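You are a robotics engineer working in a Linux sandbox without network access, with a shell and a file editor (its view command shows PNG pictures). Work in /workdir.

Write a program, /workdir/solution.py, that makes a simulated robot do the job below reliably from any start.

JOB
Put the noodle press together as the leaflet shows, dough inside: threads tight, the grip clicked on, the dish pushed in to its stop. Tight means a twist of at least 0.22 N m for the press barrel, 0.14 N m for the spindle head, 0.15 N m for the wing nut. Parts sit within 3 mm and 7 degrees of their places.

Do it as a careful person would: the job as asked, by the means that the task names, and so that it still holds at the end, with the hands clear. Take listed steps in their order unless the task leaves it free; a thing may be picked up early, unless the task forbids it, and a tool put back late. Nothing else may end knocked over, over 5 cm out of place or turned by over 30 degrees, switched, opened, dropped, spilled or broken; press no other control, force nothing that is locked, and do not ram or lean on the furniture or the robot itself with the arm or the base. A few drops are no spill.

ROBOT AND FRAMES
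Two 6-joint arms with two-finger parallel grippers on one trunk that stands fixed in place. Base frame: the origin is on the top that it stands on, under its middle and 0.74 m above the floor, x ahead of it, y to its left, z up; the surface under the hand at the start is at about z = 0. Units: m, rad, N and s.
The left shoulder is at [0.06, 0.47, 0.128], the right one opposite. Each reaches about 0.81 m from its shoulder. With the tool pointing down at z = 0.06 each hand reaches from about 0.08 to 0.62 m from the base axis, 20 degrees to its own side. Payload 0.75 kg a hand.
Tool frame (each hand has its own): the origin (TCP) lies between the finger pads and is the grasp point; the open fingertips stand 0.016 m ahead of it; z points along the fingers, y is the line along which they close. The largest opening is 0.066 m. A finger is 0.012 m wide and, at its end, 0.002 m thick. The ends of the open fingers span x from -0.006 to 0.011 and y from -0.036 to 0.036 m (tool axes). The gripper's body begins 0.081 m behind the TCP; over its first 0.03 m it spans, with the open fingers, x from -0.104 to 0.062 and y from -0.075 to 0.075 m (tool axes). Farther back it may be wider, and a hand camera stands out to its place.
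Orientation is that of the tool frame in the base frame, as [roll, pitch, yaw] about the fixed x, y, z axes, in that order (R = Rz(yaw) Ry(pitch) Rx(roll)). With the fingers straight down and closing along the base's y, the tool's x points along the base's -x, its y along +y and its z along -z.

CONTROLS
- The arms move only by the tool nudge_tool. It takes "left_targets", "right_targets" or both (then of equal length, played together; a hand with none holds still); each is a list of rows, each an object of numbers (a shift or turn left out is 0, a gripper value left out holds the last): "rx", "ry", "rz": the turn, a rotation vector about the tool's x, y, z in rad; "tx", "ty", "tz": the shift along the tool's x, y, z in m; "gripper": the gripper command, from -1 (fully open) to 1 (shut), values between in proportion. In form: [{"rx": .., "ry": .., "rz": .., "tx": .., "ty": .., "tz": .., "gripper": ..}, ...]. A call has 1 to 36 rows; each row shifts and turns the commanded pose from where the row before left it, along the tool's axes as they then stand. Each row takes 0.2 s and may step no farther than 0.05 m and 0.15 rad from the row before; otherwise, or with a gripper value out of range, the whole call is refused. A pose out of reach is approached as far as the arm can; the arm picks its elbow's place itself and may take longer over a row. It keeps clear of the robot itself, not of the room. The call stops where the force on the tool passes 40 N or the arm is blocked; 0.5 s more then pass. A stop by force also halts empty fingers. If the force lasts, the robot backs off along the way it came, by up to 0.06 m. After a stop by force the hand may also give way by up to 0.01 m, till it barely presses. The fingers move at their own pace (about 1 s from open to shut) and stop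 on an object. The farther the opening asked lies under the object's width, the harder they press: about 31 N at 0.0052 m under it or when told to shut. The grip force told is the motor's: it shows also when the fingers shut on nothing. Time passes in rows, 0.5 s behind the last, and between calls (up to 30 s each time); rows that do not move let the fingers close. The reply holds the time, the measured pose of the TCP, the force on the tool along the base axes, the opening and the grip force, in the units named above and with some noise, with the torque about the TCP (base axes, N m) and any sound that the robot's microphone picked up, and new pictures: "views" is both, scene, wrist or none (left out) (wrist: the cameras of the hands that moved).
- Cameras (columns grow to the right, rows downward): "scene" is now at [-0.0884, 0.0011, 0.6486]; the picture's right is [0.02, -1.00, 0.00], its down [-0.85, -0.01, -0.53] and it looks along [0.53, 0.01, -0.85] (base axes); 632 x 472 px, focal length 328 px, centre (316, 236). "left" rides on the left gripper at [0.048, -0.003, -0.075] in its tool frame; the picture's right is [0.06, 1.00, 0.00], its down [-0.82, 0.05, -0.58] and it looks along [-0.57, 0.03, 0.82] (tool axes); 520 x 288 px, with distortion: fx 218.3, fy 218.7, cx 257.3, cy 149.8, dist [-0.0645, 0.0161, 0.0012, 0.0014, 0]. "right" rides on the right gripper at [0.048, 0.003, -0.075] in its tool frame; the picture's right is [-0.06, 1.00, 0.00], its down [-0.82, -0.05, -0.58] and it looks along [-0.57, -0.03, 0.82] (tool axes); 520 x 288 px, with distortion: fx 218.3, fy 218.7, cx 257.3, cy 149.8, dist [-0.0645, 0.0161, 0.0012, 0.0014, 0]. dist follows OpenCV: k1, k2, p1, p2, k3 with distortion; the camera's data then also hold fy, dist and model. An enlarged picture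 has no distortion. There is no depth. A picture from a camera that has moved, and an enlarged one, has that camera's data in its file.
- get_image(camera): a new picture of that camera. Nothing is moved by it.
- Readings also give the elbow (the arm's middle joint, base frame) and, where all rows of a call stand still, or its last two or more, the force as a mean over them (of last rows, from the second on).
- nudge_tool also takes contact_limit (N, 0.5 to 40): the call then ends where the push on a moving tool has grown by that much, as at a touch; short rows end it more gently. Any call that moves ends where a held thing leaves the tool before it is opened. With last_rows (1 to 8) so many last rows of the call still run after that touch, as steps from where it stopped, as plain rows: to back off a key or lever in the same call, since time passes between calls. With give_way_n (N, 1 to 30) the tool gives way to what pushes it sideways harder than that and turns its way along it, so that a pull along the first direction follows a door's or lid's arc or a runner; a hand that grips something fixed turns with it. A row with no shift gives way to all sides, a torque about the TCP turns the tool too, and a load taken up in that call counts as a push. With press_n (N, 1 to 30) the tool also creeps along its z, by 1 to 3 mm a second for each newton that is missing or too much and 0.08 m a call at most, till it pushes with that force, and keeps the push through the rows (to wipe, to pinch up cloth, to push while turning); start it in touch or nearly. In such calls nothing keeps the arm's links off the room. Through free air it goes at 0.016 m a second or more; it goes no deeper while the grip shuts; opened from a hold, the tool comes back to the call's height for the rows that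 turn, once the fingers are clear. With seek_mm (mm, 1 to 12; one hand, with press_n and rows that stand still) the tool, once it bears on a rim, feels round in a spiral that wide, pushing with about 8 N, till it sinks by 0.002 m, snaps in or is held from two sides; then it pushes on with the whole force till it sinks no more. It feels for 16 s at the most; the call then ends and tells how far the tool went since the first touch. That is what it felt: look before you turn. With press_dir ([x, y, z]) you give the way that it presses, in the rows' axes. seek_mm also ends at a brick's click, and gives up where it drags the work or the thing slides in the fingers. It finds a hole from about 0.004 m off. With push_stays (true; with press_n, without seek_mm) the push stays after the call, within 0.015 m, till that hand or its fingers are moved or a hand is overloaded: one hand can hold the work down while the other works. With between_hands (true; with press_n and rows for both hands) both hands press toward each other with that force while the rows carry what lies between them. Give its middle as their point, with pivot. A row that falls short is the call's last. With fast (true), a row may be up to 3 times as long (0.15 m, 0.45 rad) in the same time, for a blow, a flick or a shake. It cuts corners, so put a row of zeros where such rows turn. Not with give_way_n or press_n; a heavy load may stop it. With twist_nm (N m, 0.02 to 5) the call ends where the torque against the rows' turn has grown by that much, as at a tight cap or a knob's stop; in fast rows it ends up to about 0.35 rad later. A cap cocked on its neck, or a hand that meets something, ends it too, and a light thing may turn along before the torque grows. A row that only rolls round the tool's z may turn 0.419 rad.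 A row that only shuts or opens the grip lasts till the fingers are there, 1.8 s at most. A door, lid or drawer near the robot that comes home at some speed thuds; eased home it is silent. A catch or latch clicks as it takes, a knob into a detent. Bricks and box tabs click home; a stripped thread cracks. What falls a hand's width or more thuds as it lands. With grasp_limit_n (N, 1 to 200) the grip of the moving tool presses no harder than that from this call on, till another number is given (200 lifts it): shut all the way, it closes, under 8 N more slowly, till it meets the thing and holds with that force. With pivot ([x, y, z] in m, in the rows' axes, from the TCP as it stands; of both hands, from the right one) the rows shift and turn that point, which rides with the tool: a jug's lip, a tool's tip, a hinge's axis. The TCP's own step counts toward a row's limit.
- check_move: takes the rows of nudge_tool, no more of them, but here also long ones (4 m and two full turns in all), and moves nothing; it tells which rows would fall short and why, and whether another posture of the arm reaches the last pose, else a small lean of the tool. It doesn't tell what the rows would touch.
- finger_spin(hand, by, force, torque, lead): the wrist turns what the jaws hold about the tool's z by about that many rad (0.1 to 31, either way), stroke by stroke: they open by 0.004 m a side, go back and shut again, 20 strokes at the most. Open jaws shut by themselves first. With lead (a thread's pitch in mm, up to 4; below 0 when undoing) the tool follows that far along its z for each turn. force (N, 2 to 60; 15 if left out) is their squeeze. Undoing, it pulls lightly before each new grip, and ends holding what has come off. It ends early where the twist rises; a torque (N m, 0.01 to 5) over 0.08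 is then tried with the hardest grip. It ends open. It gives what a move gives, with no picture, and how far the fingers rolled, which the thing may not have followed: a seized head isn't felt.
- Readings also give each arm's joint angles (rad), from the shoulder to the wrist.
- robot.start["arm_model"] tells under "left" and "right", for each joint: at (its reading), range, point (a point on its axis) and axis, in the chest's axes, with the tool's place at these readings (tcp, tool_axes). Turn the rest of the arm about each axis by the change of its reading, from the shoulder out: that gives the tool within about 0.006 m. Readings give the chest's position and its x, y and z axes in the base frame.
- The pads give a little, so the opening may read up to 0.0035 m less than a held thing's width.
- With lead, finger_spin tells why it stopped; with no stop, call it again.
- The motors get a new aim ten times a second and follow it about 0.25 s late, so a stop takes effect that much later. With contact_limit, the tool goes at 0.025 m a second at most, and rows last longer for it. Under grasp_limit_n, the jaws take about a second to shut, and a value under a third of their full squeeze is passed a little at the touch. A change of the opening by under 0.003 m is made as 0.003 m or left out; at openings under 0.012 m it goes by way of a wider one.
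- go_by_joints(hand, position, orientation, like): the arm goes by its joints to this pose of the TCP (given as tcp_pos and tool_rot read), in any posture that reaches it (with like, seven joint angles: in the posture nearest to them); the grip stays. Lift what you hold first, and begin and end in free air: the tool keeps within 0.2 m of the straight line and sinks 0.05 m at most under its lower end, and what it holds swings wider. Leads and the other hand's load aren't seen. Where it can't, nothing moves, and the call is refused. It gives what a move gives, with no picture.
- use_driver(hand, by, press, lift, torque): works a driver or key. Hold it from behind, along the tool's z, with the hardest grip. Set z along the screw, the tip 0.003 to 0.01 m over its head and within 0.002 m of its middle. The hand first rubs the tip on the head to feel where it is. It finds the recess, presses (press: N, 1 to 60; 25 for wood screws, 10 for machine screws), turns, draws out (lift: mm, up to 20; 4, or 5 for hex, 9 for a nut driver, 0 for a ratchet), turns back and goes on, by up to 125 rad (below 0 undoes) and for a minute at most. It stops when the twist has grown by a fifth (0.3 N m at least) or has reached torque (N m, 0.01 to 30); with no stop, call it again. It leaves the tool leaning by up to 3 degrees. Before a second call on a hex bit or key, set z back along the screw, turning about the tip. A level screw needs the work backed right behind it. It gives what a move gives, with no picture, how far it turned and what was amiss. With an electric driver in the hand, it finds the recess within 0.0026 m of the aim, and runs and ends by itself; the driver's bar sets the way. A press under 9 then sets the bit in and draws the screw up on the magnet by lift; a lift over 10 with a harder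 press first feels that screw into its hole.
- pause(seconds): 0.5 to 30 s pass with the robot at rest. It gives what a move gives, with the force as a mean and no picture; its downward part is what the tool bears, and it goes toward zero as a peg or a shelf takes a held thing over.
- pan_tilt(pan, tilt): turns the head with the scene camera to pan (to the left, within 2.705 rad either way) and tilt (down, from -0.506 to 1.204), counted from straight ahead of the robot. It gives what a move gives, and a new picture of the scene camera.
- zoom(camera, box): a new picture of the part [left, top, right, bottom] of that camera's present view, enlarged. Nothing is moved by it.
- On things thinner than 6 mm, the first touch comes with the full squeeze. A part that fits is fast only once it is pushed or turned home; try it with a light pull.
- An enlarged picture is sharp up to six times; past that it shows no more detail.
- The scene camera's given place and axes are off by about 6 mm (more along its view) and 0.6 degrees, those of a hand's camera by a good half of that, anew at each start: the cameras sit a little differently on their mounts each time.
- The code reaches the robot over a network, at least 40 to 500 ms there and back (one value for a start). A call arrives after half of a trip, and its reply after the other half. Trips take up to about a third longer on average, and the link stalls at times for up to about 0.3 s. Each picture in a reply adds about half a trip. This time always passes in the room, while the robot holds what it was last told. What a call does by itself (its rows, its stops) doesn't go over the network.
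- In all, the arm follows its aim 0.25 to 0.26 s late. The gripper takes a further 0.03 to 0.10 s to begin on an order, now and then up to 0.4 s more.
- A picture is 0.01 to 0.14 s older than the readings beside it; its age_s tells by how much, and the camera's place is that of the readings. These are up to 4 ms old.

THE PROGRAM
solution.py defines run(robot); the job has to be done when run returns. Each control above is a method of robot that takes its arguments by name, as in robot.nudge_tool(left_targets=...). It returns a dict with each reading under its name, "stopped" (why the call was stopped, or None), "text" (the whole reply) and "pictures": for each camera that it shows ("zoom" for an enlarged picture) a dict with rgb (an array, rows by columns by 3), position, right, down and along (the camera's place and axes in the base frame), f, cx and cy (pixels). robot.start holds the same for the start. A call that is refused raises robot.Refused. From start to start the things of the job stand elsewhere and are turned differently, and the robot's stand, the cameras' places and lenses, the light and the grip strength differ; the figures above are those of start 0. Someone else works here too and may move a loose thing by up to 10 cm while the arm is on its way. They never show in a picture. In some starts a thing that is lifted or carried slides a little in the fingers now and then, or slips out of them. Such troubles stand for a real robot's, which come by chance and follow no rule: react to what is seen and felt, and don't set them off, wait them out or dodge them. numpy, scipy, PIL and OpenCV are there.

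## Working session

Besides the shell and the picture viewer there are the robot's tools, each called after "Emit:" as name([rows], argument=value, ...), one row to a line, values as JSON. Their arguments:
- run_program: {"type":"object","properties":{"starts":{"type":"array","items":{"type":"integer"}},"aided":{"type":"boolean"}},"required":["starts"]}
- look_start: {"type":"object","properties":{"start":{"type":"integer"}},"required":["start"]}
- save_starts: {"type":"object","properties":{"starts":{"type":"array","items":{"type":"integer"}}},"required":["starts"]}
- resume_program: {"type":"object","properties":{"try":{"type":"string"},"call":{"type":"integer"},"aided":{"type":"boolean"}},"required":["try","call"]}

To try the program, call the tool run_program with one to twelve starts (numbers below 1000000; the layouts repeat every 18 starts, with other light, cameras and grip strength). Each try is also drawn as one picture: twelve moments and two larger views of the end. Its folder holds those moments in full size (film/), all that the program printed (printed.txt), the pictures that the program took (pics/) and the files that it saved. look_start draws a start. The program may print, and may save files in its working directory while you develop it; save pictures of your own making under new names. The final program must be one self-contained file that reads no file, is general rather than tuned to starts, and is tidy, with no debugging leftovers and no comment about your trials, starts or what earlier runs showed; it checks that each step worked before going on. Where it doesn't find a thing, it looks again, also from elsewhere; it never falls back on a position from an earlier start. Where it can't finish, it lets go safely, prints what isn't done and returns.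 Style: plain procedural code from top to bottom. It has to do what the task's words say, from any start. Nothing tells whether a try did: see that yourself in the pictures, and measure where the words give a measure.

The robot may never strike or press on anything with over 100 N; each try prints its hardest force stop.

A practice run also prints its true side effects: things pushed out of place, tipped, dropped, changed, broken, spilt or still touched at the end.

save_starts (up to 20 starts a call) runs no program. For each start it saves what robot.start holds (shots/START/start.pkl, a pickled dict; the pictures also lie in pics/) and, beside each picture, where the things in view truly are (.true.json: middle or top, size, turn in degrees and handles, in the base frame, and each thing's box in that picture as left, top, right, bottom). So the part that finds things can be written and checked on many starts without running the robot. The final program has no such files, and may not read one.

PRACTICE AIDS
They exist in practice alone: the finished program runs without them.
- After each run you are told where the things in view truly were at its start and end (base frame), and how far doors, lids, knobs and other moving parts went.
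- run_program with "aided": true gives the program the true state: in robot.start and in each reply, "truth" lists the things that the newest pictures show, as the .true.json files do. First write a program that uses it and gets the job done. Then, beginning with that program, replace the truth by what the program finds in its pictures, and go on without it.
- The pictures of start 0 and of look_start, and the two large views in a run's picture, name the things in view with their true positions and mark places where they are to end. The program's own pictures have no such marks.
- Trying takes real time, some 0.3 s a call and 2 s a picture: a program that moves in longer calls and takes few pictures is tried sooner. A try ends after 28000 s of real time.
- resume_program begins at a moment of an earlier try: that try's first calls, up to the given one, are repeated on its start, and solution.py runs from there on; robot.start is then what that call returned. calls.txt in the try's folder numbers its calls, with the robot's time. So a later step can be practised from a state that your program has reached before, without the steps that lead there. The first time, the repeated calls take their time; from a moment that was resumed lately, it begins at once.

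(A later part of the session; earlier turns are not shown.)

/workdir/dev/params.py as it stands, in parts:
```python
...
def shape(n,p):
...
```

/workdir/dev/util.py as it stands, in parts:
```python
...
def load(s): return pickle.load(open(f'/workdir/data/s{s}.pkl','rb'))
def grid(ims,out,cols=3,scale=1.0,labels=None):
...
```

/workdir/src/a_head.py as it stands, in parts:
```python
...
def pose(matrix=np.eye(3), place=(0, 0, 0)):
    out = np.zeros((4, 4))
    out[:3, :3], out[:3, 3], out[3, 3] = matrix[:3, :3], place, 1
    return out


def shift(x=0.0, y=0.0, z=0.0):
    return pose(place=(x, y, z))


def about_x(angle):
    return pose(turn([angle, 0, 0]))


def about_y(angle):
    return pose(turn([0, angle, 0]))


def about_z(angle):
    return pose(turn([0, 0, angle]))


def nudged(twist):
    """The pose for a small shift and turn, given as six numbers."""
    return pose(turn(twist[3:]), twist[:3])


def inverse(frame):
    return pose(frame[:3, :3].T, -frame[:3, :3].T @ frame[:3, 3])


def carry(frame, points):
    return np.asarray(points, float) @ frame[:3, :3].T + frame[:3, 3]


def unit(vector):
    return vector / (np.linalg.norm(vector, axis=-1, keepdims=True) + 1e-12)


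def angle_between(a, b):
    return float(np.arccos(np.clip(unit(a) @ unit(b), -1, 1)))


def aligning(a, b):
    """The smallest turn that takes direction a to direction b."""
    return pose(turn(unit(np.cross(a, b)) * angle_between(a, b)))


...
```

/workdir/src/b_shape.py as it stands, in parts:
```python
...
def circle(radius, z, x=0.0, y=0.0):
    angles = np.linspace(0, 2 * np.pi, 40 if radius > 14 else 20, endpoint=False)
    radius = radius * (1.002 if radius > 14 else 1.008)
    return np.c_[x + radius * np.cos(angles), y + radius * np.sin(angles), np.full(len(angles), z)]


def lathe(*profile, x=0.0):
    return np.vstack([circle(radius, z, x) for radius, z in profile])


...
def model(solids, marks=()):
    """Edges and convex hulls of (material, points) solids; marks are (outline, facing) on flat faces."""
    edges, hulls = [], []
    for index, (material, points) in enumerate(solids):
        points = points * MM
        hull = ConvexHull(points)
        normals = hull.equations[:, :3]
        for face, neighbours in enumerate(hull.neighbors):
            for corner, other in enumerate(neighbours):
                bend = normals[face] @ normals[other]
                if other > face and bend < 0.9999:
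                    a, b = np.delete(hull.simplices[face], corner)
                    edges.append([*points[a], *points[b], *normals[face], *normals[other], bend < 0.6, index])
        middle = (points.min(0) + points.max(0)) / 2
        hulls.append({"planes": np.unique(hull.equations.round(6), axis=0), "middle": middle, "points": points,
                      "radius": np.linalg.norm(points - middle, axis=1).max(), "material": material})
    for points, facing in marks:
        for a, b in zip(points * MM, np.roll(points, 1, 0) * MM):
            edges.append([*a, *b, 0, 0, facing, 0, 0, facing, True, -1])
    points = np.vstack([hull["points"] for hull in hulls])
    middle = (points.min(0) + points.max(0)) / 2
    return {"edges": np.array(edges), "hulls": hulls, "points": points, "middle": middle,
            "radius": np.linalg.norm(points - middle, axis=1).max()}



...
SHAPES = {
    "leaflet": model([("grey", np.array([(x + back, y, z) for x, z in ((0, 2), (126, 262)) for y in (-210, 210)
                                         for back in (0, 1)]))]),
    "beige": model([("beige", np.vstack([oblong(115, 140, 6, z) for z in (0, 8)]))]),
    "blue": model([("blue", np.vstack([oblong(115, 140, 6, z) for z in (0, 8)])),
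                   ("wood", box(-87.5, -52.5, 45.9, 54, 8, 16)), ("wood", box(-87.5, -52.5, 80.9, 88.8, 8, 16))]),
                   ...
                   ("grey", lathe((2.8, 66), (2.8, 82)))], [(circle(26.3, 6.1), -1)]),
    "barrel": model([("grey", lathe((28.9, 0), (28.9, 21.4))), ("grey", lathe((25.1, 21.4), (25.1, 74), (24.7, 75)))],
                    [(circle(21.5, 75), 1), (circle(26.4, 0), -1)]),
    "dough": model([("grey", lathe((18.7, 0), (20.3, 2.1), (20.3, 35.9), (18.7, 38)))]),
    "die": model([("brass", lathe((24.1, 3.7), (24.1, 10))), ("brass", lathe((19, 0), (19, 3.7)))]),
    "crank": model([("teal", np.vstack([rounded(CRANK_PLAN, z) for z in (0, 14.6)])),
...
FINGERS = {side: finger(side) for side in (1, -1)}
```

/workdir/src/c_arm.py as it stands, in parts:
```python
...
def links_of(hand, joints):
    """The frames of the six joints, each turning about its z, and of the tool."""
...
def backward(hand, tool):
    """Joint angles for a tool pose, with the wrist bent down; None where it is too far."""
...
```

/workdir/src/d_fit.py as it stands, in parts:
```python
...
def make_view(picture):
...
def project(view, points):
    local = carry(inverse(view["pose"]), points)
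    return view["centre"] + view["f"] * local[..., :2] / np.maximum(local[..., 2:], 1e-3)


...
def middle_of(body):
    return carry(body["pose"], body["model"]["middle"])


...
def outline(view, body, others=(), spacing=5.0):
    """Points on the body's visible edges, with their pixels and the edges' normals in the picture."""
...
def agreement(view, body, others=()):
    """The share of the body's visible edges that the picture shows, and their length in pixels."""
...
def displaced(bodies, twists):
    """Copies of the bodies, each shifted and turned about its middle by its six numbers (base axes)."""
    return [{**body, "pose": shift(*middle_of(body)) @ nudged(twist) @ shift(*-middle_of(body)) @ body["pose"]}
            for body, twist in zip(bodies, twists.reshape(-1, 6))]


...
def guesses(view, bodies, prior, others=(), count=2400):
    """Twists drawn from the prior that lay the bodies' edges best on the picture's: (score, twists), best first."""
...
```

```bash
cd /workdir; sed -i 's/((0, 2), (126, 262))/((0, 4), (150, 264))/' src/b_shape.py
cat > src/e_belief.py <<'E'


# ---------------------------------------------------------------- what the robot believes
# One Kalman filter holds the errors of the three cameras and two arms, and the poses of all things.
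# An arm's errors: joint offsets (6), base shift (3), a slack that changes with posture (6), camera mount (6).

SLOTS = {"scene": slice(0, 6), "left": slice(6, 27), "right": slice(27, 48),
         **{name: slice(48 + 6 * k, 54 + 6 * k) for k, name in enumerate(SHAPES)}}
SIZE = 48 + 6 * len(SHAPES)
errors, cov = np.zeros(SIZE), np.zeros((SIZE, SIZE))
link, arms, lenses, things = {}, {"left": {}, "right": {}}, {}, {}


def spread(shifts, turns):
    return np.r_[np.broadcast_to(shifts, 3) * MM, np.broadcast_to(turns, 3) * DEG]


def tool_of(reply, hand):
    return pose(Rotation.from_euler("xyz", reply[hand + "_tool_rot"]).as_matrix(), reply[hand + "_tcp_pos"])


def note_posture(hand, tool):
    joints = backward(hand, tool)
    joints = arms[hand]["joints"] if joints is None else joints
    change = np.linalg.norm(joints - arms[hand]["joints"])
    arms[hand]["joints"] = joints
    if change > 0.002:
        keep, slack = np.exp(-0.02 - change), np.arange(SIZE)[SLOTS[hand]][9:15]
        errors[slack] *= keep
        cov[slack] *= keep
        cov[:, slack] *= keep
        cov[slack, slack] += (1 - keep ** 2) * spread(0.9, 0.25) ** 2


def call(control, **arguments):
    """Uses a control of the robot and takes note of the readings."""
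    reply = getattr(link["robot"], control)(**arguments)
    for hand in SIDE:
        if hand + "_tcp_pos" in reply:
            note_posture(hand, tool_of(reply, hand))
            arms[hand]["width"] = reply[hand + "_width"]
    return reply


def begin(robot):
    link["robot"] = robot
    for camera, picture in robot.start["pictures"].items():
        view = make_view(picture)
        lenses[camera] = {key: view[key] for key in ("pose", "f", "centre", "size")}
    for hand in SIDE:
        tool = tool_of(robot.start, hand)
        arms[hand].update(joints=backward(hand, tool), lag=np.zeros(6), width=robot.start[hand + "_width"],
                          mount=inverse(tool) @ lenses[hand]["pose"])
    arm = np.r_[np.array([1, 0.5, 0.6, 2.8, 2.8, 2.8]) * DEG, np.array([9, 6, 3]) * MM,
                spread(0.9, 0.25), spread([2.5, 2, 4], 0.4)]
    cov[:48, :48] = np.diag(np.r_[spread([5, 5, 8], 0.6), arm, arm] ** 2)


def twist_slopes(frame):
    """Turns a twist in the frame's axes into one about the base's origin."""
    axes = frame[:3, :3]
    return np.block([[axes, np.cross(frame[:3, 3], axes.T).T], [np.zeros((3, 3)), axes]])


def frame_of(name):
    """The true pose of a tool or a thing, and the twist that each error adds to it."""
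    if name in SIDE:
        own, slopes = errors[SLOTS[name]], np.zeros((6, SIZE))
        links = [shift(*own[6:9]) @ frame for frame in links_of(name, arms[name]["joints"] + own[:6])]
        tool = links[6] @ nudged(own[9:15])
        axes = [np.r_[np.cross(frame[:3, 3], frame[:3, 2]), frame[:3, 2]] for frame in links[:6]]
        slopes[:, SLOTS[name]] = np.c_[np.transpose(axes), np.eye(6, 3), twist_slopes(tool), np.zeros((6, 6))]
        return tool, slopes
    parent, slopes = frame_of(things[name]["on"]) if things[name]["on"] else (np.eye(4), np.zeros((6, SIZE)))
    frame = parent @ things[name]["local"]
    slopes[:, SLOTS[name]] = twist_slopes(pose(parent, carry(frame, SHAPES[name]["middle"])))
    return frame, slopes


def pose_of(name):
    return frame_of(name)[0]


def camera_of(camera):
    if camera in SIDE:
        tool, slopes = frame_of(camera)
        frame = tool @ arms[camera]["mount"]
    else:
        frame, slopes = lenses[camera]["pose"], np.zeros((6, SIZE))
    mount = slice(SLOTS[camera].stop - 6, SLOTS[camera].stop)
    frame = frame @ nudged(errors[mount])
    slopes[:, mount] = twist_slopes(frame)
    return frame, slopes


def believe(name, frame, on, shifts, turns):
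    """Takes the thing to be at this pose, riding on a hand, another thing or None, within mm and degrees."""
    things[name] = {"on": on, "local": inverse(pose_of(on)) @ frame if on else frame}
    cov[SLOTS[name]], cov[:, SLOTS[name]] = 0, 0
    doubt(name, shifts, turns)


def doubt(name, shifts, turns):
    cov[SLOTS[name], SLOTS[name]] += np.diag(spread(shifts, turns) ** 2)


def body_of(name):
    frame, slopes = frame_of(name)
    return {"name": name, "model": SHAPES[name], "pose": frame, "slopes": slopes}


def fingers_of(hand):
    tool, slopes = frame_of(hand)
    return [{"name": "finger", "model": FINGERS[side], "pose": tool @ shift(y=side * arms[hand]["width"] / 2),
             "slopes": slopes} for side in FINGERS]


def carrier_of(name):
    """The hand that carries the thing, or None."""
    on = things[name]["on"]
    return carrier_of(on) if on in things else on


def snapshot(camera, points=None):
    """A picture enlarged to the points, or of the whole view."""
    lens = {**lenses[camera], "pose": camera_of(camera)[0]}
    middle, share = lens["size"] / 2, 1.0
    if points is not None:
        pixels = project(lens, points).clip(0, lens["size"])
        middle = (pixels.min(0) + pixels.max(0)) / 2
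        share = np.clip(((np.ptp(pixels, axis=0) + 12) / lens["size"]).max(), 1 / 3.2 if camera in SIDE else 1 / 6, 1)
    half = lens["size"] * share / 2
    middle = middle.clip(half, lens["size"] - half)
    window = [int(round(value)) for value in (*(middle - half), *(middle + half))]
    view = make_view(call("zoom", camera=camera, box=window)["pictures"]["zoom"])
    if camera in SIDE:
        note_posture(camera, view["pose"] @ inverse(arms[camera]["mount"]))
    else:
        lenses[camera]["pose"] = view["pose"]
    return {**view, "camera": camera, "pose": camera_of(camera)[0]}


def occluders(view):
    return [body_of(name) for name in things] + (fingers_of(view["camera"]) if view["camera"] in SIDE else [])


def expectation(view, bodies):
    """How the bodies' twists before the camera follow the errors, and the covariance of those twists."""
    eye, own = camera_of(view["camera"])
    slopes, noise = [], np.zeros((6 * len(bodies),) * 2)
    for k, body in enumerate(bodies):
        middle, radius = middle_of(body), body["model"]["radius"]
        slopes.append(twist_slopes(shift(*-middle)) @ (body["slopes"] - own))
        ray = middle - eye[:3, 3]
        blur = (0.3 if body["name"] in ("finger", "leaflet") else 0.12) * MM + 0.2 * np.linalg.norm(ray) / view["f"]
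        noise[6 * k:6 * k + 3, 6 * k:6 * k + 3] = blur ** 2 * (np.eye(3) + np.outer(ray, ray) / (1.5 * radius) ** 2)
        noise[6 * k + 3:6 * k + 6, 6 * k + 3:6 * k + 6] = (blur / radius) ** 2 * np.eye(3)
    slopes = np.vstack(slopes)
    return slopes, slopes @ cov @ slopes.T + noise


def learn(slopes, prior, twists, posterior):
    gain = np.linalg.solve(prior, slopes @ cov).T
    change = gain @ twists
    cov[:] -= gain @ (prior - posterior) @ gain.T
    cov[:] = (cov + cov.T) / 2
    errors[:48] += change[:48]
    for name, thing in things.items():
        thing["local"] = displaced([{"model": SHAPES[name], "pose": thing["local"]}], change[SLOTS[name]])[0]["pose"]


def observe(view, bodies):
    """Fits the bodies to the picture and learns from those that it shows; returns their agreements by name."""
    view["pose"] = camera_of(view["camera"])[0]
    others = occluders(view)
    bodies = [body for body in bodies if len(outline(view, body, [other for other in others
                                                                   if other["name"] != body["name"]], 8.0)[0]) > 7]
    if not bodies:
        return {}
    others = [other for other in others if all(other["name"] != body["name"] for body in bodies)]
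    slopes, prior = expectation(view, bodies)
    results = []
    for _, guess in guesses(view, bodies, prior, others)[:3]:
        twists, posterior = fit(view, bodies, prior, guess, others)
        moved = displaced(bodies, twists)
        shares, lengths = np.transpose([agreement(view, body, [*moved, *others]) for body in moved])
        merit = shares @ lengths / max(lengths.sum(), 1) - 0.001 * twists @ np.linalg.solve(prior, twists)
        results.append((merit, shares, twists, posterior))
        if merit > 0.72:
            break
    _, shares, twists, posterior = max(results, key=lambda result: result[0])
    shown = shares > 0.45
    if not shown.any():
        return {}
    if not shown.all():
        bodies, rows = [body for body, good in zip(bodies, shown) if good], np.repeat(shown, 6)
        slopes, prior = slopes[rows], prior[np.ix_(rows, rows)]
        twists, posterior = fit(view, bodies, prior, twists[rows], others, (5, 3))
    learn(slopes, prior, twists, posterior)
    return {body["name"]: share for body, share in zip(bodies, shares[shown])}


def look(camera, points=None):
    """Takes a picture and learns from all that it shows; returns the agreements of the things seen."""
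    view, seen = snapshot(camera, points), {}
    if camera in SIDE:
        observe(view, fingers_of(camera))
        seen = observe(view, [body_of(name) for name in things if carrier_of(name) == camera])
    for name in things:
        if things[name]["on"] is None:
            doubt(name, [0.1, 0.1, 0], [0, 0, 0.05])
    return {**seen, **observe(view, [body_of(name) for name in things if carrier_of(name) is None])}


def points_of(name, margin=0.0):
    points = carry(pose_of(name), SHAPES[name]["points"])
    return points + margin * unit(points - points.mean(0))
E
cat > src/f_find.py <<'E'


# ---------------------------------------------------------------- finding things

# Colours as log(red / green) and log(blue / green), taken relative to the table top's.
COLOURS = {"table": (0.01, 0.01), "grey": (0.17, 0.04), "beige": (0.27, -0.21), "wood": (0.39, -0.28),
           "brass": (0.41, -0.62), "teal": (-0.47, 0.28), "blue": (-0.29, 0.45), "red": (0.85, -0.1)}
MATERIALS = [*COLOURS, "black"]
CELL = 2 * MM
GRID = np.dstack([*np.meshgrid(np.arange(0.02, 0.73, CELL), np.arange(-0.7, 0.7, CELL), indexing="ij")])
# For each thing: its main colour, its width in the map (mm) and the ways that it can rest.
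LYING = about_x(np.pi / 2)
LOOKS = {
    "leaflet": ("grey", 150, [np.eye(4)]),
    "beige": ("beige", 240, [np.eye(4)]),
    "blue": ("blue", 240, [np.eye(4)]),
    "stand": ("teal", 140, [np.eye(4)]),
    "dish": ("grey", 76, [np.eye(4)]),
    "head": ("brass", 56, [np.eye(4), LYING, about_x(113 * DEG)]),
    "barrel": ("grey", 62, [np.eye(4), about_x(94 * DEG), about_x(np.pi)]),
    "dough": ("grey", 44, [np.eye(4), LYING]),
    "die": ("brass", 46, [np.eye(4)]),
    "crank": ("teal", 44, [about_x(roll * DEG) for roll in (0, 28, -28, 90, -90)] + [about_y(-18 * DEG) @ about_x(np.pi)]),
    "grip": ("wood", 26, [np.eye(4), about_x(87 * DEG), about_x(112 * DEG), about_x(65 * DEG), about_x(np.pi)]),
    "nut": ("brass", 24, [np.eye(4)] + [LYING @ about_z(roll * DEG) for roll in (0, 19, -19)]),
}
ROUND = ("head", "barrel", "dough", "die", "grip")
FLAT = ("leaflet", "beige", "blue", "stand")


def table_colour(views):
    """The colour of the table top: the median of the greenest third of the pictures."""
    logs = np.log(np.vstack([view["rgb"][::3, ::3].reshape(-1, 3) for view in views]) + 4.0)
    green = np.minimum(logs[:, 1] - logs[:, 0], logs[:, 1] - logs[:, 2])
    return np.median(logs[green > np.percentile(green, 65)], 0).astype(np.float32)


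def materials_in(view):
    if "materials" not in view:
        logs = np.log(cv2.GaussianBlur(view["rgb"].astype(np.float32), (0, 0), 0.8) + 4)
        logs -= lenses[view["camera"]]["table"]
        red, blue = logs[..., 0] - logs[..., 1], logs[..., 2] - logs[..., 1]
        found = np.argmin([(red - r) ** 2 + (blue - b) ** 2 for r, b in COLOURS.values()], 0).astype(np.uint8)
        found[(found <= 1) & (logs[..., 1] < -0.85)] = MATERIALS.index("black")
        view["materials"] = found
    return view["materials"]


def silhouette(view, bodies, material=None):
    mask = np.zeros(view["size"][::-1], np.uint8)
    for body in bodies:
        for hull in body["model"]["hulls"]:
            if material in (None, hull["material"]):
                corners = project(view, carry(body["pose"], hull["points"])).clip(-5000, 5000)
                cv2.fillConvexPoly(mask, cv2.convexHull(corners.round().astype(np.int32)), 1)
    return mask


def unexplained(view, name):
    """Where the picture has the thing's colour and no other thing accounts for it."""
    material, found = LOOKS[name][0], materials_in(view)
    view["pose"] = camera_of(view["camera"])[0]
    known = silhouette(view, [body_of("leaflet")] if "leaflet" in things and name != "leaflet" else [])
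    known |= silhouette(view, [body_of(other) for other in things if other != name], material)
    return (found == MATERIALS.index(material)) & (cv2.dilate(known, np.ones((7, 7))) == 0)


def likely_spots(views, name):
    """The places where most of the thing's colour gathers, best first."""
    material, width, _ = LOOKS[name]
    mask = np.zeros(GRID.shape[:2], np.float32)
    for view in views:
        own = unexplained(view, name)
        if material == "grey":
            cloth = cv2.blur((materials_in(view) == MATERIALS.index("red")).astype(np.float32), (41, 41)) > 0.2
            own &= ~cloth
        pixels = project(view, np.dstack([GRID, np.full(mask.shape, SHAPES[name]["middle"][2] * (name not in FLAT))]))
        mask = np.maximum(mask, cv2.remap(own.astype(np.float32), pixels.astype(np.float32), None, cv2.INTER_LINEAR))
    if name == "leaflet":
        mask = cv2.morphologyEx(cv2.morphologyEx(mask, cv2.MORPH_OPEN, np.ones((3, 3))), cv2.MORPH_CLOSE, np.ones((9, 9)))
        strips = cv2.blur(mask, (210, 12))
        row, column = np.unravel_index(np.argmax(np.diff(strips, axis=0).cumsum(0) > 0.6 * strips.max()), mask.shape)
        column = np.argmax(strips[min(row + 5, len(mask) - 1)])
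        return [np.r_[GRID[row, column] + [SHAPES[name]["middle"][0], 0], 0]]
    size, spots = round(width * MM / CELL), []
    density = cv2.blur(cv2.blur(mask, (size, size)), (size // 2, size // 2))
    while len(spots) < 3 and density.max() > 0.12:
        row, column = np.unravel_index(density.argmax(), density.shape)
        spots.append(np.r_[GRID[row, column], 0])
        cv2.circle(density, (int(column), int(row)), size, 0, -1)
    return spots


def floor_under(points, skip=None):
    """The height of the table, a board or the stand's plate under each point."""
    heights = np.zeros(len(points))
    for name in ("beige", "blue", "stand"):
        if name in things and name != skip and not carrier_of(name):
            plate = SHAPES[name]["hulls"][0]["points"]
            local = carry(inverse(pose_of(name)), points)[:, :2]
            over = ((local > plate.min(0)[:2]) & (local < plate.max(0)[:2])).all(1)
            heights = np.maximum(heights, over * plate[:, 2].max())
    return heights


def resting(name, frame):
    """The pose lowered or raised till the thing rests on what lies under it."""
    points = carry(frame, SHAPES[name]["points"])
    return shift(z=((0 if name in FLAT else floor_under(points)) - points[:, 2]).max() * (name != "leaflet")) @ frame


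def colour_match(view, body):
    """How well the thing's colour fills the body's silhouette and ends at its outline."""
    own = unexplained(view, body["name"])
    inside = silhouette(view, [body], LOOKS[body["name"]][0]) > 0
    around = (cv2.dilate(inside.astype(np.uint8), np.ones((25, 25))) > 0) & (silhouette(view, [body]) == 0)
    return own[inside].sum() / max(inside.sum(), 1) - own[around].sum() / max(around.sum(), 1)


def rest_spread(name):
    return ([6, 6, 0.3], [0.15, 0.15, 6]) if name in FLAT else ([4, 4, 2.5], [7, 7, 8])


def best_rest(view, name, spot):
    """The resting pose near the spot that suits the picture best, and its merit."""
    model_, others = SHAPES[name], [body for body in occluders(view) if body["name"] not in (name, "beige", "blue")]
    wander = np.diag(spread([(12 if name in FLAT else 6 if name in ("nut", "grip") else 9)] * 2 + [0.1], 0.1) ** 2)
    found = []
    for rest in LOOKS[name][2]:
        headings = np.arange(0, 180 if name in ("beige", "dish") else 360, 5 if name in FLAT else 10)
        if name == "leaflet":
            headings = np.arange(-12, 13, 3)
        if name in ROUND and abs(rest[2, 2]) > 0.99:
            headings = [0]
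        for heading in headings:
            frame = resting(name, shift(*spot) @ about_z(heading * DEG) @ rest @ shift(*-model_["middle"] * [1, 1, rest[2, 2] < 0.99]))
            body = {"name": name, "model": model_, "pose": frame}
            score, twist = guesses(view, [body], wander, count=320)[0]
            found.append((score, displaced([body], twist)[0]))
    results, prior = [], np.diag(spread(*rest_spread(name)) ** 2)
    for _, body in sorted(found, key=lambda item: -item[0])[:6]:
        body["pose"] = resting(name, body["pose"])
        body = displaced([body], fit(view, [body], prior, np.zeros(6), others, (10, 8, 5, 3))[0])[0]
        results.append((agreement(view, body, others)[0] + 0.5 * colour_match(view, body), body["pose"]))
    return max(results, key=lambda result: result[0])


def find(views, name):
    """Searches the views for the thing, enlarges the likely spots and takes the best fit into the belief."""
    things.pop(name, None)
    results = []
    for spot in likely_spots(views, name):
        reach = SHAPES[name]["radius"] + 25 * MM
        view = snapshot(views[0]["camera"], spot + SHAPES[name]["middle"] * UP + reach * np.vstack([np.eye(3), -np.eye(3)]))
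        results.append((*best_rest(view, name, spot), view))
        if results[-1][0] > 1.05:
            break
    if not results:
        return False
    merit, frame, view = max(results, key=lambda result: result[0])
    if merit < 0.8:
        return False
    level = resting(name, about_level(name, frame))
    believe(name, level if name in FLAT else frame, None, *rest_spread(name))
    return name in observe(view, [body_of(name)])


def about_level(name, frame):
    """The pose turned about the thing's middle till its z points up."""
    middle = carry(frame, SHAPES[name]["middle"])
    return shift(*middle) @ aligning(frame[:3, 2], UP) @ shift(*-middle) @ frame


def survey():
    """Pictures of the two halves of the table."""
    views = [snapshot("scene", [[0.1, 0.02 * -side, 0], [0.7, 0.02 * -side, 0], [0.3, 0.62 * side, 0]]) for side in (1, -1)]
    lenses["scene"].setdefault("table", table_colour(views))
    return views
E
cat > dev/lib.py <<'E'
import sys,os,pickle,time,glob
os.environ['OMP_NUM_THREADS']='1'; os.environ['OPENBLAS_NUM_THREADS']='1'
sys.path.insert(0,'/workdir/dev')
for f in sorted(glob.glob('/workdir/src/?_*.py')): exec(compile(open(f).read(),f,'exec'))
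np.set_printoptions(suppress=True,linewidth=200)
FULL={'stand':'noodle press stand','die':'noodle die','dough':'dough roll','crank':'crank','dish':'noodle dish','barrel':'press barrel','head':'spindle head','nut':'wing nut','grip':'crank grip','beige':'beige prep board','blue':'blue prep board'}
def draw(view,bodies,others=(),k=1.0):
    im=view['rgb'].astype(float); im=np.clip(np.sqrt(im/np.percentile(im,85))*190,0,255)
    if k!=1: im=cv2.warpAffine(im,np.array([[k,0,0],[0,k,0]],float),tuple(int(x) for x in view['size']*k),flags=cv2.INTER_CUBIC)
    im=np.ascontiguousarray(np.clip(im,0,255).astype(np.uint8))
    for b in bodies:
        _,px,_=outline(view,b,[*bodies,*others],5/k)
        for u in px*k: cv2.circle(im,(int(u[0]*16),int(u[1]*16)),12,(255,0,255),-1,cv2.LINE_AA,4)
    return im
E
cat > dev/testfind.py <<'E'
exec(open('/workdir/dev/lib.py').read())
from util import *
poses=pickle.load(open('/workdir/data/poses.pkl','rb')); cams=pickle.load(open('/workdir/data/cams.pkl','rb'))
class Fake:
    def __init__(s,d): s.d=d; s.start={**d['r'],'pictures':{'scene':d['scene'],'left':d['left2'],'right':d['right2']}}; s.n=0
    def zoom(s,camera,box):
        f=s.d['scene']; b=np.array(box,float); s.n+=1
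        if b[2]-b[0]>450: return {'pictures':{'zoom':f}}
        c=((b[:2]+b[2:])/2-[f['cx'],f['cy']])/f['f']
        L=list(s.d['zoom'].values()) if b[2]-b[0]<170 else []
        off=lambda p:np.abs(c*p['f']+[p['cx'],p['cy']]-[316,236]).max()
        L=[p for p in L if off(p)<130] or s.d['over']
        return {'pictures':{'zoom':min(L,key=off)}}
_br=best_rest
def best_rest(v,n,sp):
    r=_br(v,n,sp); log.append('%.2f'%r[0]); return r
for s in map(int,sys.argv[1:]):
    d=load(s); things.clear(); errors[:]=0; cov[:]=0; R=Fake(d); begin(R); t=time.process_time()
    V=survey(); out=[]
    for n in SHAPES:
        log=[]; ok=find(V,n); e=''
        if ok and n in FULL:
            T=cams[s]@poses[s,n][0]; F=pose_of(n); m=SHAPES[n]['middle']
            e='%.0f/%.0f'%(np.linalg.norm(carry(T,m)-carry(F,m))/MM,angle_between(T[:3,2],F[:3,2])/DEG)
            if n in('stand','crank','blue') and gap(T,F)[1]>0.2: e+='YAW'
        out.append(f"{n}:{','.join(log)}{'' if ok else ' FAIL'} {e}")
    print(s,'%.0fs'%(time.process_time()-t),R.n,' | '.join(out),flush=True)
    for v in V: v['pose']=camera_of('scene')[0]
    grid([draw(v,occluders(v)) for v in V],f'/tmp/f{s}.png',2)
E
cd dev; python3 testfind.py 0 3 5
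```

```text
0 13s 18 leaflet:1.40  | beige:1.17 3/0 | blue:1.21 2/0 | stand:1.23 2/0 | dish:1.28 3/0 | head:1.20 3/0 | barrel:0.65,0.44,0.66 FAIL  | dough:0.55,0.61,0.63 FAIL  | die:1.36 3/1 | crank:1.24 3/0 | grip:1.19 3/0 | nut:1.24 1/1
3 14s 20 leaflet:1.16  | beige:1.20 8/0 | blue:1.05 3/0 | stand:1.08 4/0 | dish:0.41,0.52,0.49 FAIL  | head:1.12 6/0 | barrel:0.24,0.29,0.57 FAIL  | dough:0.69,0.64,0.34 FAIL  | die:1.33 7/1 | crank:1.05 4/0 | grip:1.21 3/0 | nut:1.24 2/0
5 15s 21 leaflet:1.29  | beige:1.08 11/0 | blue:1.11 8/0 | stand:1.13 9/0 | dish:0.41,0.50,1.34 8/0 | head:0.50,1.10 10/0 | barrel:0.39,0.58,0.26 FAIL  | dough:0.40,0.22,0.38 FAIL  | die:1.31 10/8 | crank:1.35 11/1 | grip:1.19 8/0 | nut:1.22 8/1
```

```bash
cd /workdir/dev; cat > /tmp/l.py <<'E'
import sys; sys.argv=sys.argv[:1]
exec(open('/workdir/dev/testfind.py').read())
ims=[]
pal=np.array([(0,120,0),(200,200,200),(230,200,120),(160,80,0),(255,220,0),(0,200,200),(0,0,255),(255,0,0),(0,0,0)],np.uint8)
for s in (0,3,5,8):
    d=load(s); things.clear(); errors[:]=0; cov[:]=0; lenses.clear(); begin(Fake(d)); V=survey()
    im=np.zeros(GRID.shape[:2]+(3,),np.uint8)
    for v in V:
        px=project(v,np.dstack([GRID,np.zeros(GRID.shape[:2])])).astype(np.float32); im=np.maximum(im,cv2.remap(pal[materials_in(v)],px,None,cv2.INTER_NEAREST))
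    ims.append(im[::-1,::-1])
grid(ims,'/tmp/a.png',2,1.2)
E
python3 /tmp/l.py
```

```text
(no output)
```

View /tmp/a.png

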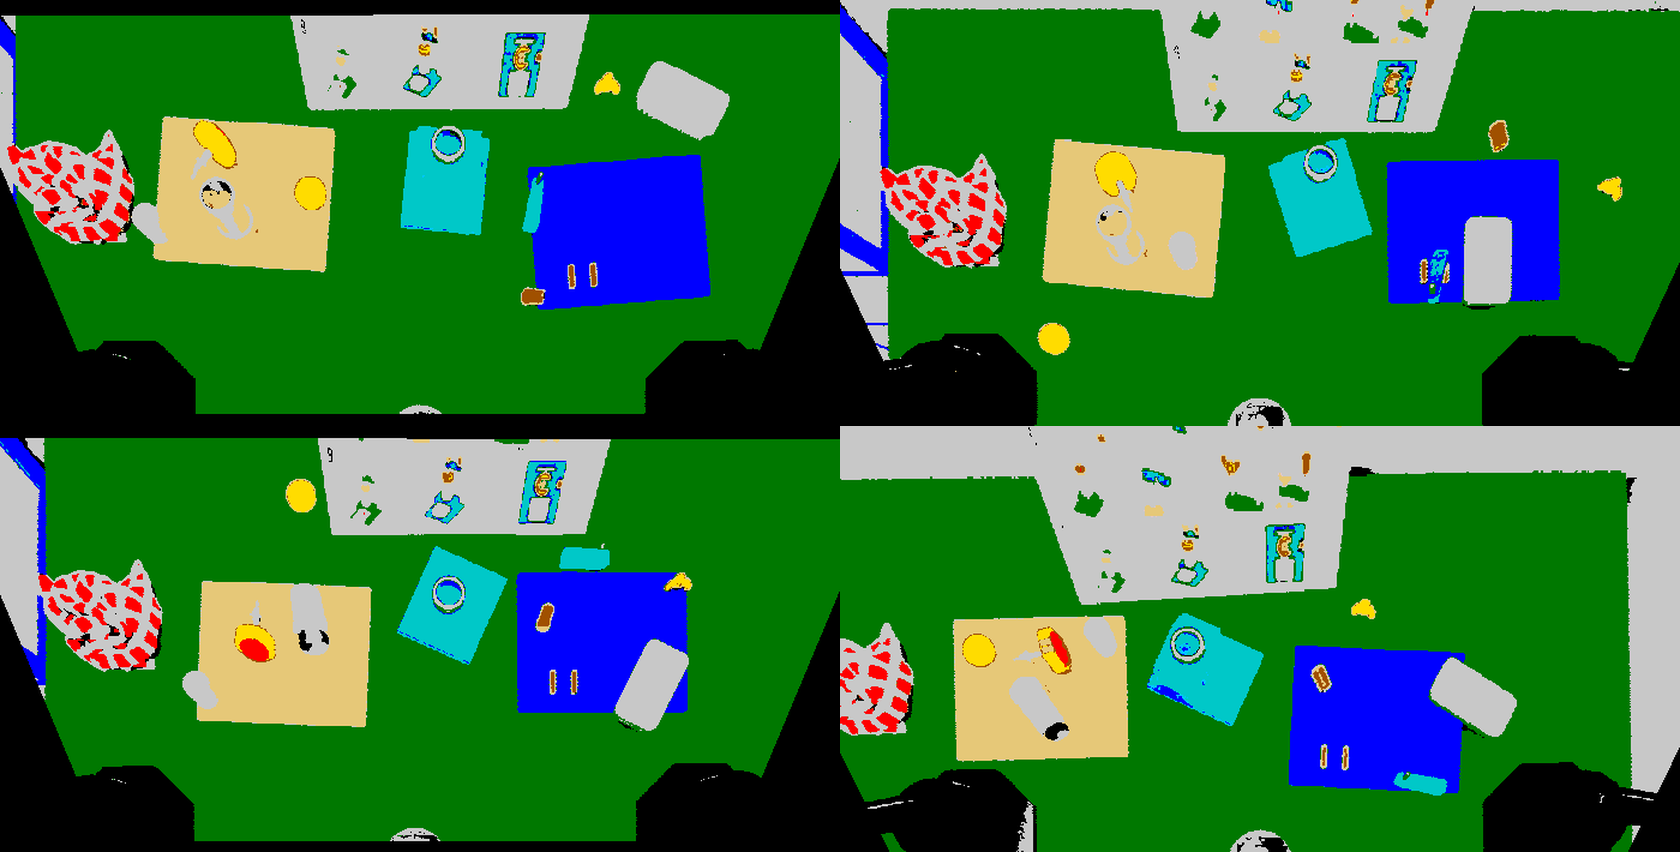

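```bash
cd /workdir; python3 - <<'E'
s=open('src/f_find.py').read()
s=s.replace('''def likely_spots(views, name):
    """The places where most of the thing's colour gathers, best first."""
    material, width, _ = LOOKS[name]
    mask = np.zeros(GRID.shape[:2], np.float32)
    for view in views:
        own = unexplained(view, name)
        if material == "grey":
            cloth = cv2.blur((materials_in(view) == MATERIALS.index("red")).astype(np.float32), (41, 41)) > 0.2
            own &= ~cloth
        pixels = project(view, np.dstack([GRID, np.full(mask.shape, SHAPES[name]["middle"][2] * (name not in FLAT))]))
        mask = np.maximum(mask, cv2.remap(own.astype(np.float32), pixels.astype(np.float32), None, cv2.INTER_LINEAR))
    if name == "leaflet":
        mask = cv2.morphologyEx(cv2.morphologyEx(mask, cv2.MORPH_OPEN, np.ones((3, 3))), cv2.MORPH_CLOSE, np.ones((9, 9)))
        strips = cv2.blur(mask, (210, 12))
        row, column = np.unravel_index(np.argmax(np.diff(strips, axis=0).cumsum(0) > 0.6 * strips.max()), mask.shape)
        column = np.argmax(strips[min(row + 5, len(mask) - 1)])
        return [np.r_[GRID[row, column] + [SHAPES[name]["middle"][0], 0], 0]]
''','''def from_above(views, masks, height):
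    """The pictures' masks drawn into one map of the plane at this height."""
    points = np.dstack([GRID, np.full(GRID.shape[:2], height)])
    return np.max([cv2.remap(mask.astype(np.float32), project(view, points).astype(np.float32), None, cv2.INTER_LINEAR)
                   for view, mask in zip(views, masks)], 0)


def likely_spots(views, name):
    """The places on the table where most of the thing's colour gathers, best first."""
    material, width, _ = LOOKS[name]
    height = 0 if name in FLAT else SHAPES[name]["middle"][2]
    mask = from_above(views, [unexplained(view, name) for view in views], height) * link["table"]
    if material == "grey":
        red = from_above(views, [materials_in(view) == MATERIALS.index("red") for view in views], height)
        mask *= cv2.blur(red, (25, 25)) < 0.2
    if name == "leaflet":
        strips = cv2.blur(mask, (210, 12))
        row = np.argmax(strips.max(1) > 0.5)
        return [np.r_[GRID[row, np.argmax(strips[min(row + 6, len(mask) - 1)])] + [SHAPES[name]["middle"][0], 0], 0]]
''')
s=s.replace('''    lenses["scene"].setdefault("table", table_colour(views))
''','''    if "table" not in link:
        lenses["scene"]["tint"] = table_colour(views)
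        top = cv2.erode(from_above(views, [materials_in(view) == 0 for view in views], 0), np.ones((9, 9))) > 0.9
        link["table"] = cv2.fillConvexPoly(np.zeros(top.shape, np.uint8), cv2.convexHull(cv2.findNonZero(top * np.uint8(1))), 1)
        link["table"][np.linalg.norm(GRID, axis=2) < 0.08] = 0
''').replace('lenses[view["camera"]]["table"]','lenses[view["camera"]]["tint"]')
open('src/f_find.py','w').write(s)
s=open('src/b_shape.py').read()
d='''    "dough": model([("grey", lathe((18.7, 0), (20.3, 2.1), (20.3, 35.9), (18.7, 38)))]),\n'''
s=s.replace(d,'').replace('    "barrel": model(',d+'    "barrel": model(')
open('src/b_shape.py','w').write(s)
E
cd dev; sed -i 's/things.clear();/things.clear(); link.clear();/' testfind.py; python3 testfind.py 0 1 2 3 4 5 6 7 8 > /tmp/o1 & python3 testfind.py 9 10 11 12 13 14 15 16 17 >/tmp/o2; wait; cat /tmp/o1 /tmp/o2
```

```text
0 13s 16 leaflet:1.40  | beige:1.17 3/0 | blue:1.22 2/0 | stand:1.22 2/0 | dish:1.28 3/0 | head:1.21 3/0 | dough:1.23 3/2 | barrel:0.69,0.47,0.76 FAIL  | die:1.35 3/1 | crank:1.24 3/0 | grip:1.20 3/0 | nut:1.23 1/1
1 14s 17 leaflet:1.35  | beige:0.90 8/0 | blue:1.14 9/0 | stand:1.18 8/0 | dish:1.27 8/0 | head:1.15 9/0 | dough:0.60,1.29 7/0 | barrel:0.33,0.69,1.21 8/0 | die:1.35 10/8 | crank:1.25 16/179YAW | grip:1.18 8/0 | nut:1.16 9/0
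2 10s 14 leaflet:1.04  | beige:1.15 8/0 | blue:1.32 5/0 | stand:1.26 6/0 | dish:1.34 4/0 | head:1.18 7/0 | dough:0.68,1.32 7/1 | barrel:1.16 10/0 | die:1.32 7/1 | crank: FAIL  | grip:1.21 7/4 | nut:1.28 6/2
3 13s 16 leaflet:1.17  | beige:1.20 8/0 | blue:1.05 2/0 | stand:1.08 4/0 | dish:1.35 3/0 | head:1.12 5/0 | dough:1.28 5/1 | barrel:0.75,0.41,0.62 FAIL  | die:1.33 6/1 | crank:1.05 4/0 | grip:1.21 3/0 | nut:1.24 2/0
4 15s 21 leaflet:0.16 FAIL  | beige:1.17 11/0 | blue:1.07 6/0 | stand:1.02,0.24 8/0 | dish:0.68,0.64,0.79 FAIL  | head:1.06 12/0 | dough:0.54,0.80,0.75 FAIL  | barrel:0.61,0.62,0.52 FAIL  | die:1.27 10/1 | crank:1.23 7/1 | grip:1.16 7/0 | nut:1.23 7/2
5 13s 16 leaflet:1.29  | beige:1.10 11/0 | blue:1.11 8/0 | stand:1.13 9/0 | dish:1.34 8/0 | head:0.48,1.11 10/0 | dough:0.72,1.22 10/1 | barrel:1.18 9/0 | die:1.31 10/8 | crank:1.34 11/1 | grip:1.19 8/0 | nut:1.22 8/1
6 15s 18 leaflet:1.35  | beige:1.06 3/0 | blue:1.20 3/0 | stand:1.18 3/0 | dish:1.26 5/0 | head:0.50,0.85,0.29 4/0 | dough:1.27 3/1 | barrel:0.51,0.34,0.27 FAIL  | die:1.36 4/0 | crank:1.12 3/5 | grip:1.08 3/0 | nut:1.23 3/0
7 13s 17 leaflet:1.37  | beige:1.26 16/0 | blue:1.23 8/0 | stand:1.08 12/0 | dish:1.31 9/0 | head:1.16 15/0 | dough:0.73,1.29 13/1 | barrel:0.58,0.60,0.57 FAIL  | die:1.38 15/0 | crank:1.28 7/0 | grip:1.23 11/1 | nut:1.27 10/1
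8 13s 16 leaflet:1.14  | beige:1.21 7/0 | blue:1.19 2/0 | stand:1.09 4/0 | dish:1.30 3/0 | head:0.57,1.05 7/1 | dough:0.64,1.28 6/0 | barrel:1.18 7/1 | die:1.36 9/7 | crank:1.28 1/0 | grip:1.15 3/1 | nut:1.29 3/0
9 14s 17 leaflet:1.20  | beige:1.02 9/0 | blue:1.20 9/0 | stand:1.18 8/0 | dish:1.33 8/0 | head:0.56,1.11 8/0 | dough:1.17 8/1 | barrel:0.27,0.32,0.44 FAIL  | die:1.36 8/0 | crank:1.30 9/0 | grip:1.18 9/0 | nut:1.24 8/1
10 15s 17 leaflet:1.37  | beige:1.08 17/0 | blue:1.13 17/0 | stand:1.20 17/0 | dish:1.32 16/0 | head:0.49,1.13 17/0 | dough:1.23 17/1 | barrel:0.77,0.34,0.32 FAIL  | die:1.35 15/0 | crank:1.33 16/1 | grip:1.20 16/0 | nut:1.29 17/0
11 14s 17 leaflet:1.35  | beige:1.20 3/0 | blue:1.08 6/0 | stand:1.10 6/0 | dish:1.32 7/0 | head:1.19 5/0 | dough:0.69,1.35 7/1 | barrel:0.29,0.40,0.35 FAIL  | die:1.34 4/8 | crank:1.22 7/1 | grip:1.22 6/1 | nut:1.20 7/1
12 13s 17 leaflet:1.33  | beige:1.29 6/0 | blue:1.22 6/0 | stand:1.20 5/0 | dish:1.32 5/0 | head:1.19 6/1 | dough:0.63,1.32 6/1 | barrel:0.58,1.04,0.41 7/0 | die:1.33 7/1 | crank:1.36 6/1 | grip:1.18 6/1 | nut:1.20 5/1
13 14s 18 leaflet:1.24  | beige:1.02 12/0 | blue:0.97,0.09 11/0 | stand:1.09 12/0 | dish:1.31 10/0 | head:0.52,1.14 12/0 | dough:1.21 12/1 | barrel:0.41,0.48,0.48 FAIL  | die:1.34 11/1 | crank:1.25 11/0 | grip:1.18 11/0 | nut:1.25 11/0
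14 13s 15 leaflet:1.21  | beige:1.23 7/0 | blue:1.24 6/0 | stand:1.20 7/0 | dish:1.31 7/0 | head:1.23 6/0 | dough:0.62,1.19 7/2 | barrel:1.15 8/1 | die:0.33 FAIL  | crank:1.33 6/0 | grip:1.26 7/1 | nut:1.25 6/0
15 14s 17 leaflet:1.37  | beige:1.12 8/0 | blue:1.22 10/0 | stand:1.18 9/0 | dish:1.32 9/0 | head:1.08 8/0 | dough:0.62,1.25 10/115 | barrel:0.32,0.56,1.06 10/0 | die:1.35 10/1 | crank:1.14 9/0 | grip:1.21 10/0 | nut:1.29 11/0
16 13s 15 leaflet:1.19  | beige:1.03 9/0 | blue:1.10 10/0 | stand:1.13 9/0 | dish:1.32 11/0 | head:1.19 9/0 | dough:0.54,1.24 7/116 | barrel:1.20 7/1 | die:1.35 10/7 | crank:1.31 9/0 | grip:1.30 8/1 | nut:1.24 10/1
17 13s 15 leaflet:1.07  | beige:1.06 7/0 | blue:1.00 5/0 | stand:1.13 5/0 | dish:1.32 6/0 | head:1.14 5/0 | dough:0.57,1.28 4/1 | barrel:1.16 7/0 | die:1.35 6/0 | crank:1.28 5/1 | grip:1.21 6/1 | nut:1.26 5/1
```

```bash
cd /workdir/dev; cat > /tmp/l.py <<'E'
import sys; sys.argv=sys.argv[:1]
exec(open('/workdir/dev/testfind.py').read())
ims=[];ms=[]
pal=np.array([(0,120,0),(200,200,200),(230,200,120),(160,80,0),(255,220,0),(0,200,200),(0,0,255),(255,0,0),(0,0,0)],np.uint8)
for s,n in ((6,'barrel'),(7,'barrel'),(9,'barrel'),(1,'crank'),(2,'crank'),(14,'die'),(15,'dough'),(6,'head')):
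    d=load(s); link.clear(); lenses.clear(); begin(Fake(d)); V=survey()
    v=make_view(d['zoom'][FULL[n]]); v['camera']='scene'; ims.append(v['rgb']); ms.append(pal[materials_in(v)])
grid(ims[:4]+ms[:4]+ims[4:]+ms[4:],'/tmp/a.png',4,0.6)
E
python3 /tmp/l.py
```

```text
(no output)
```

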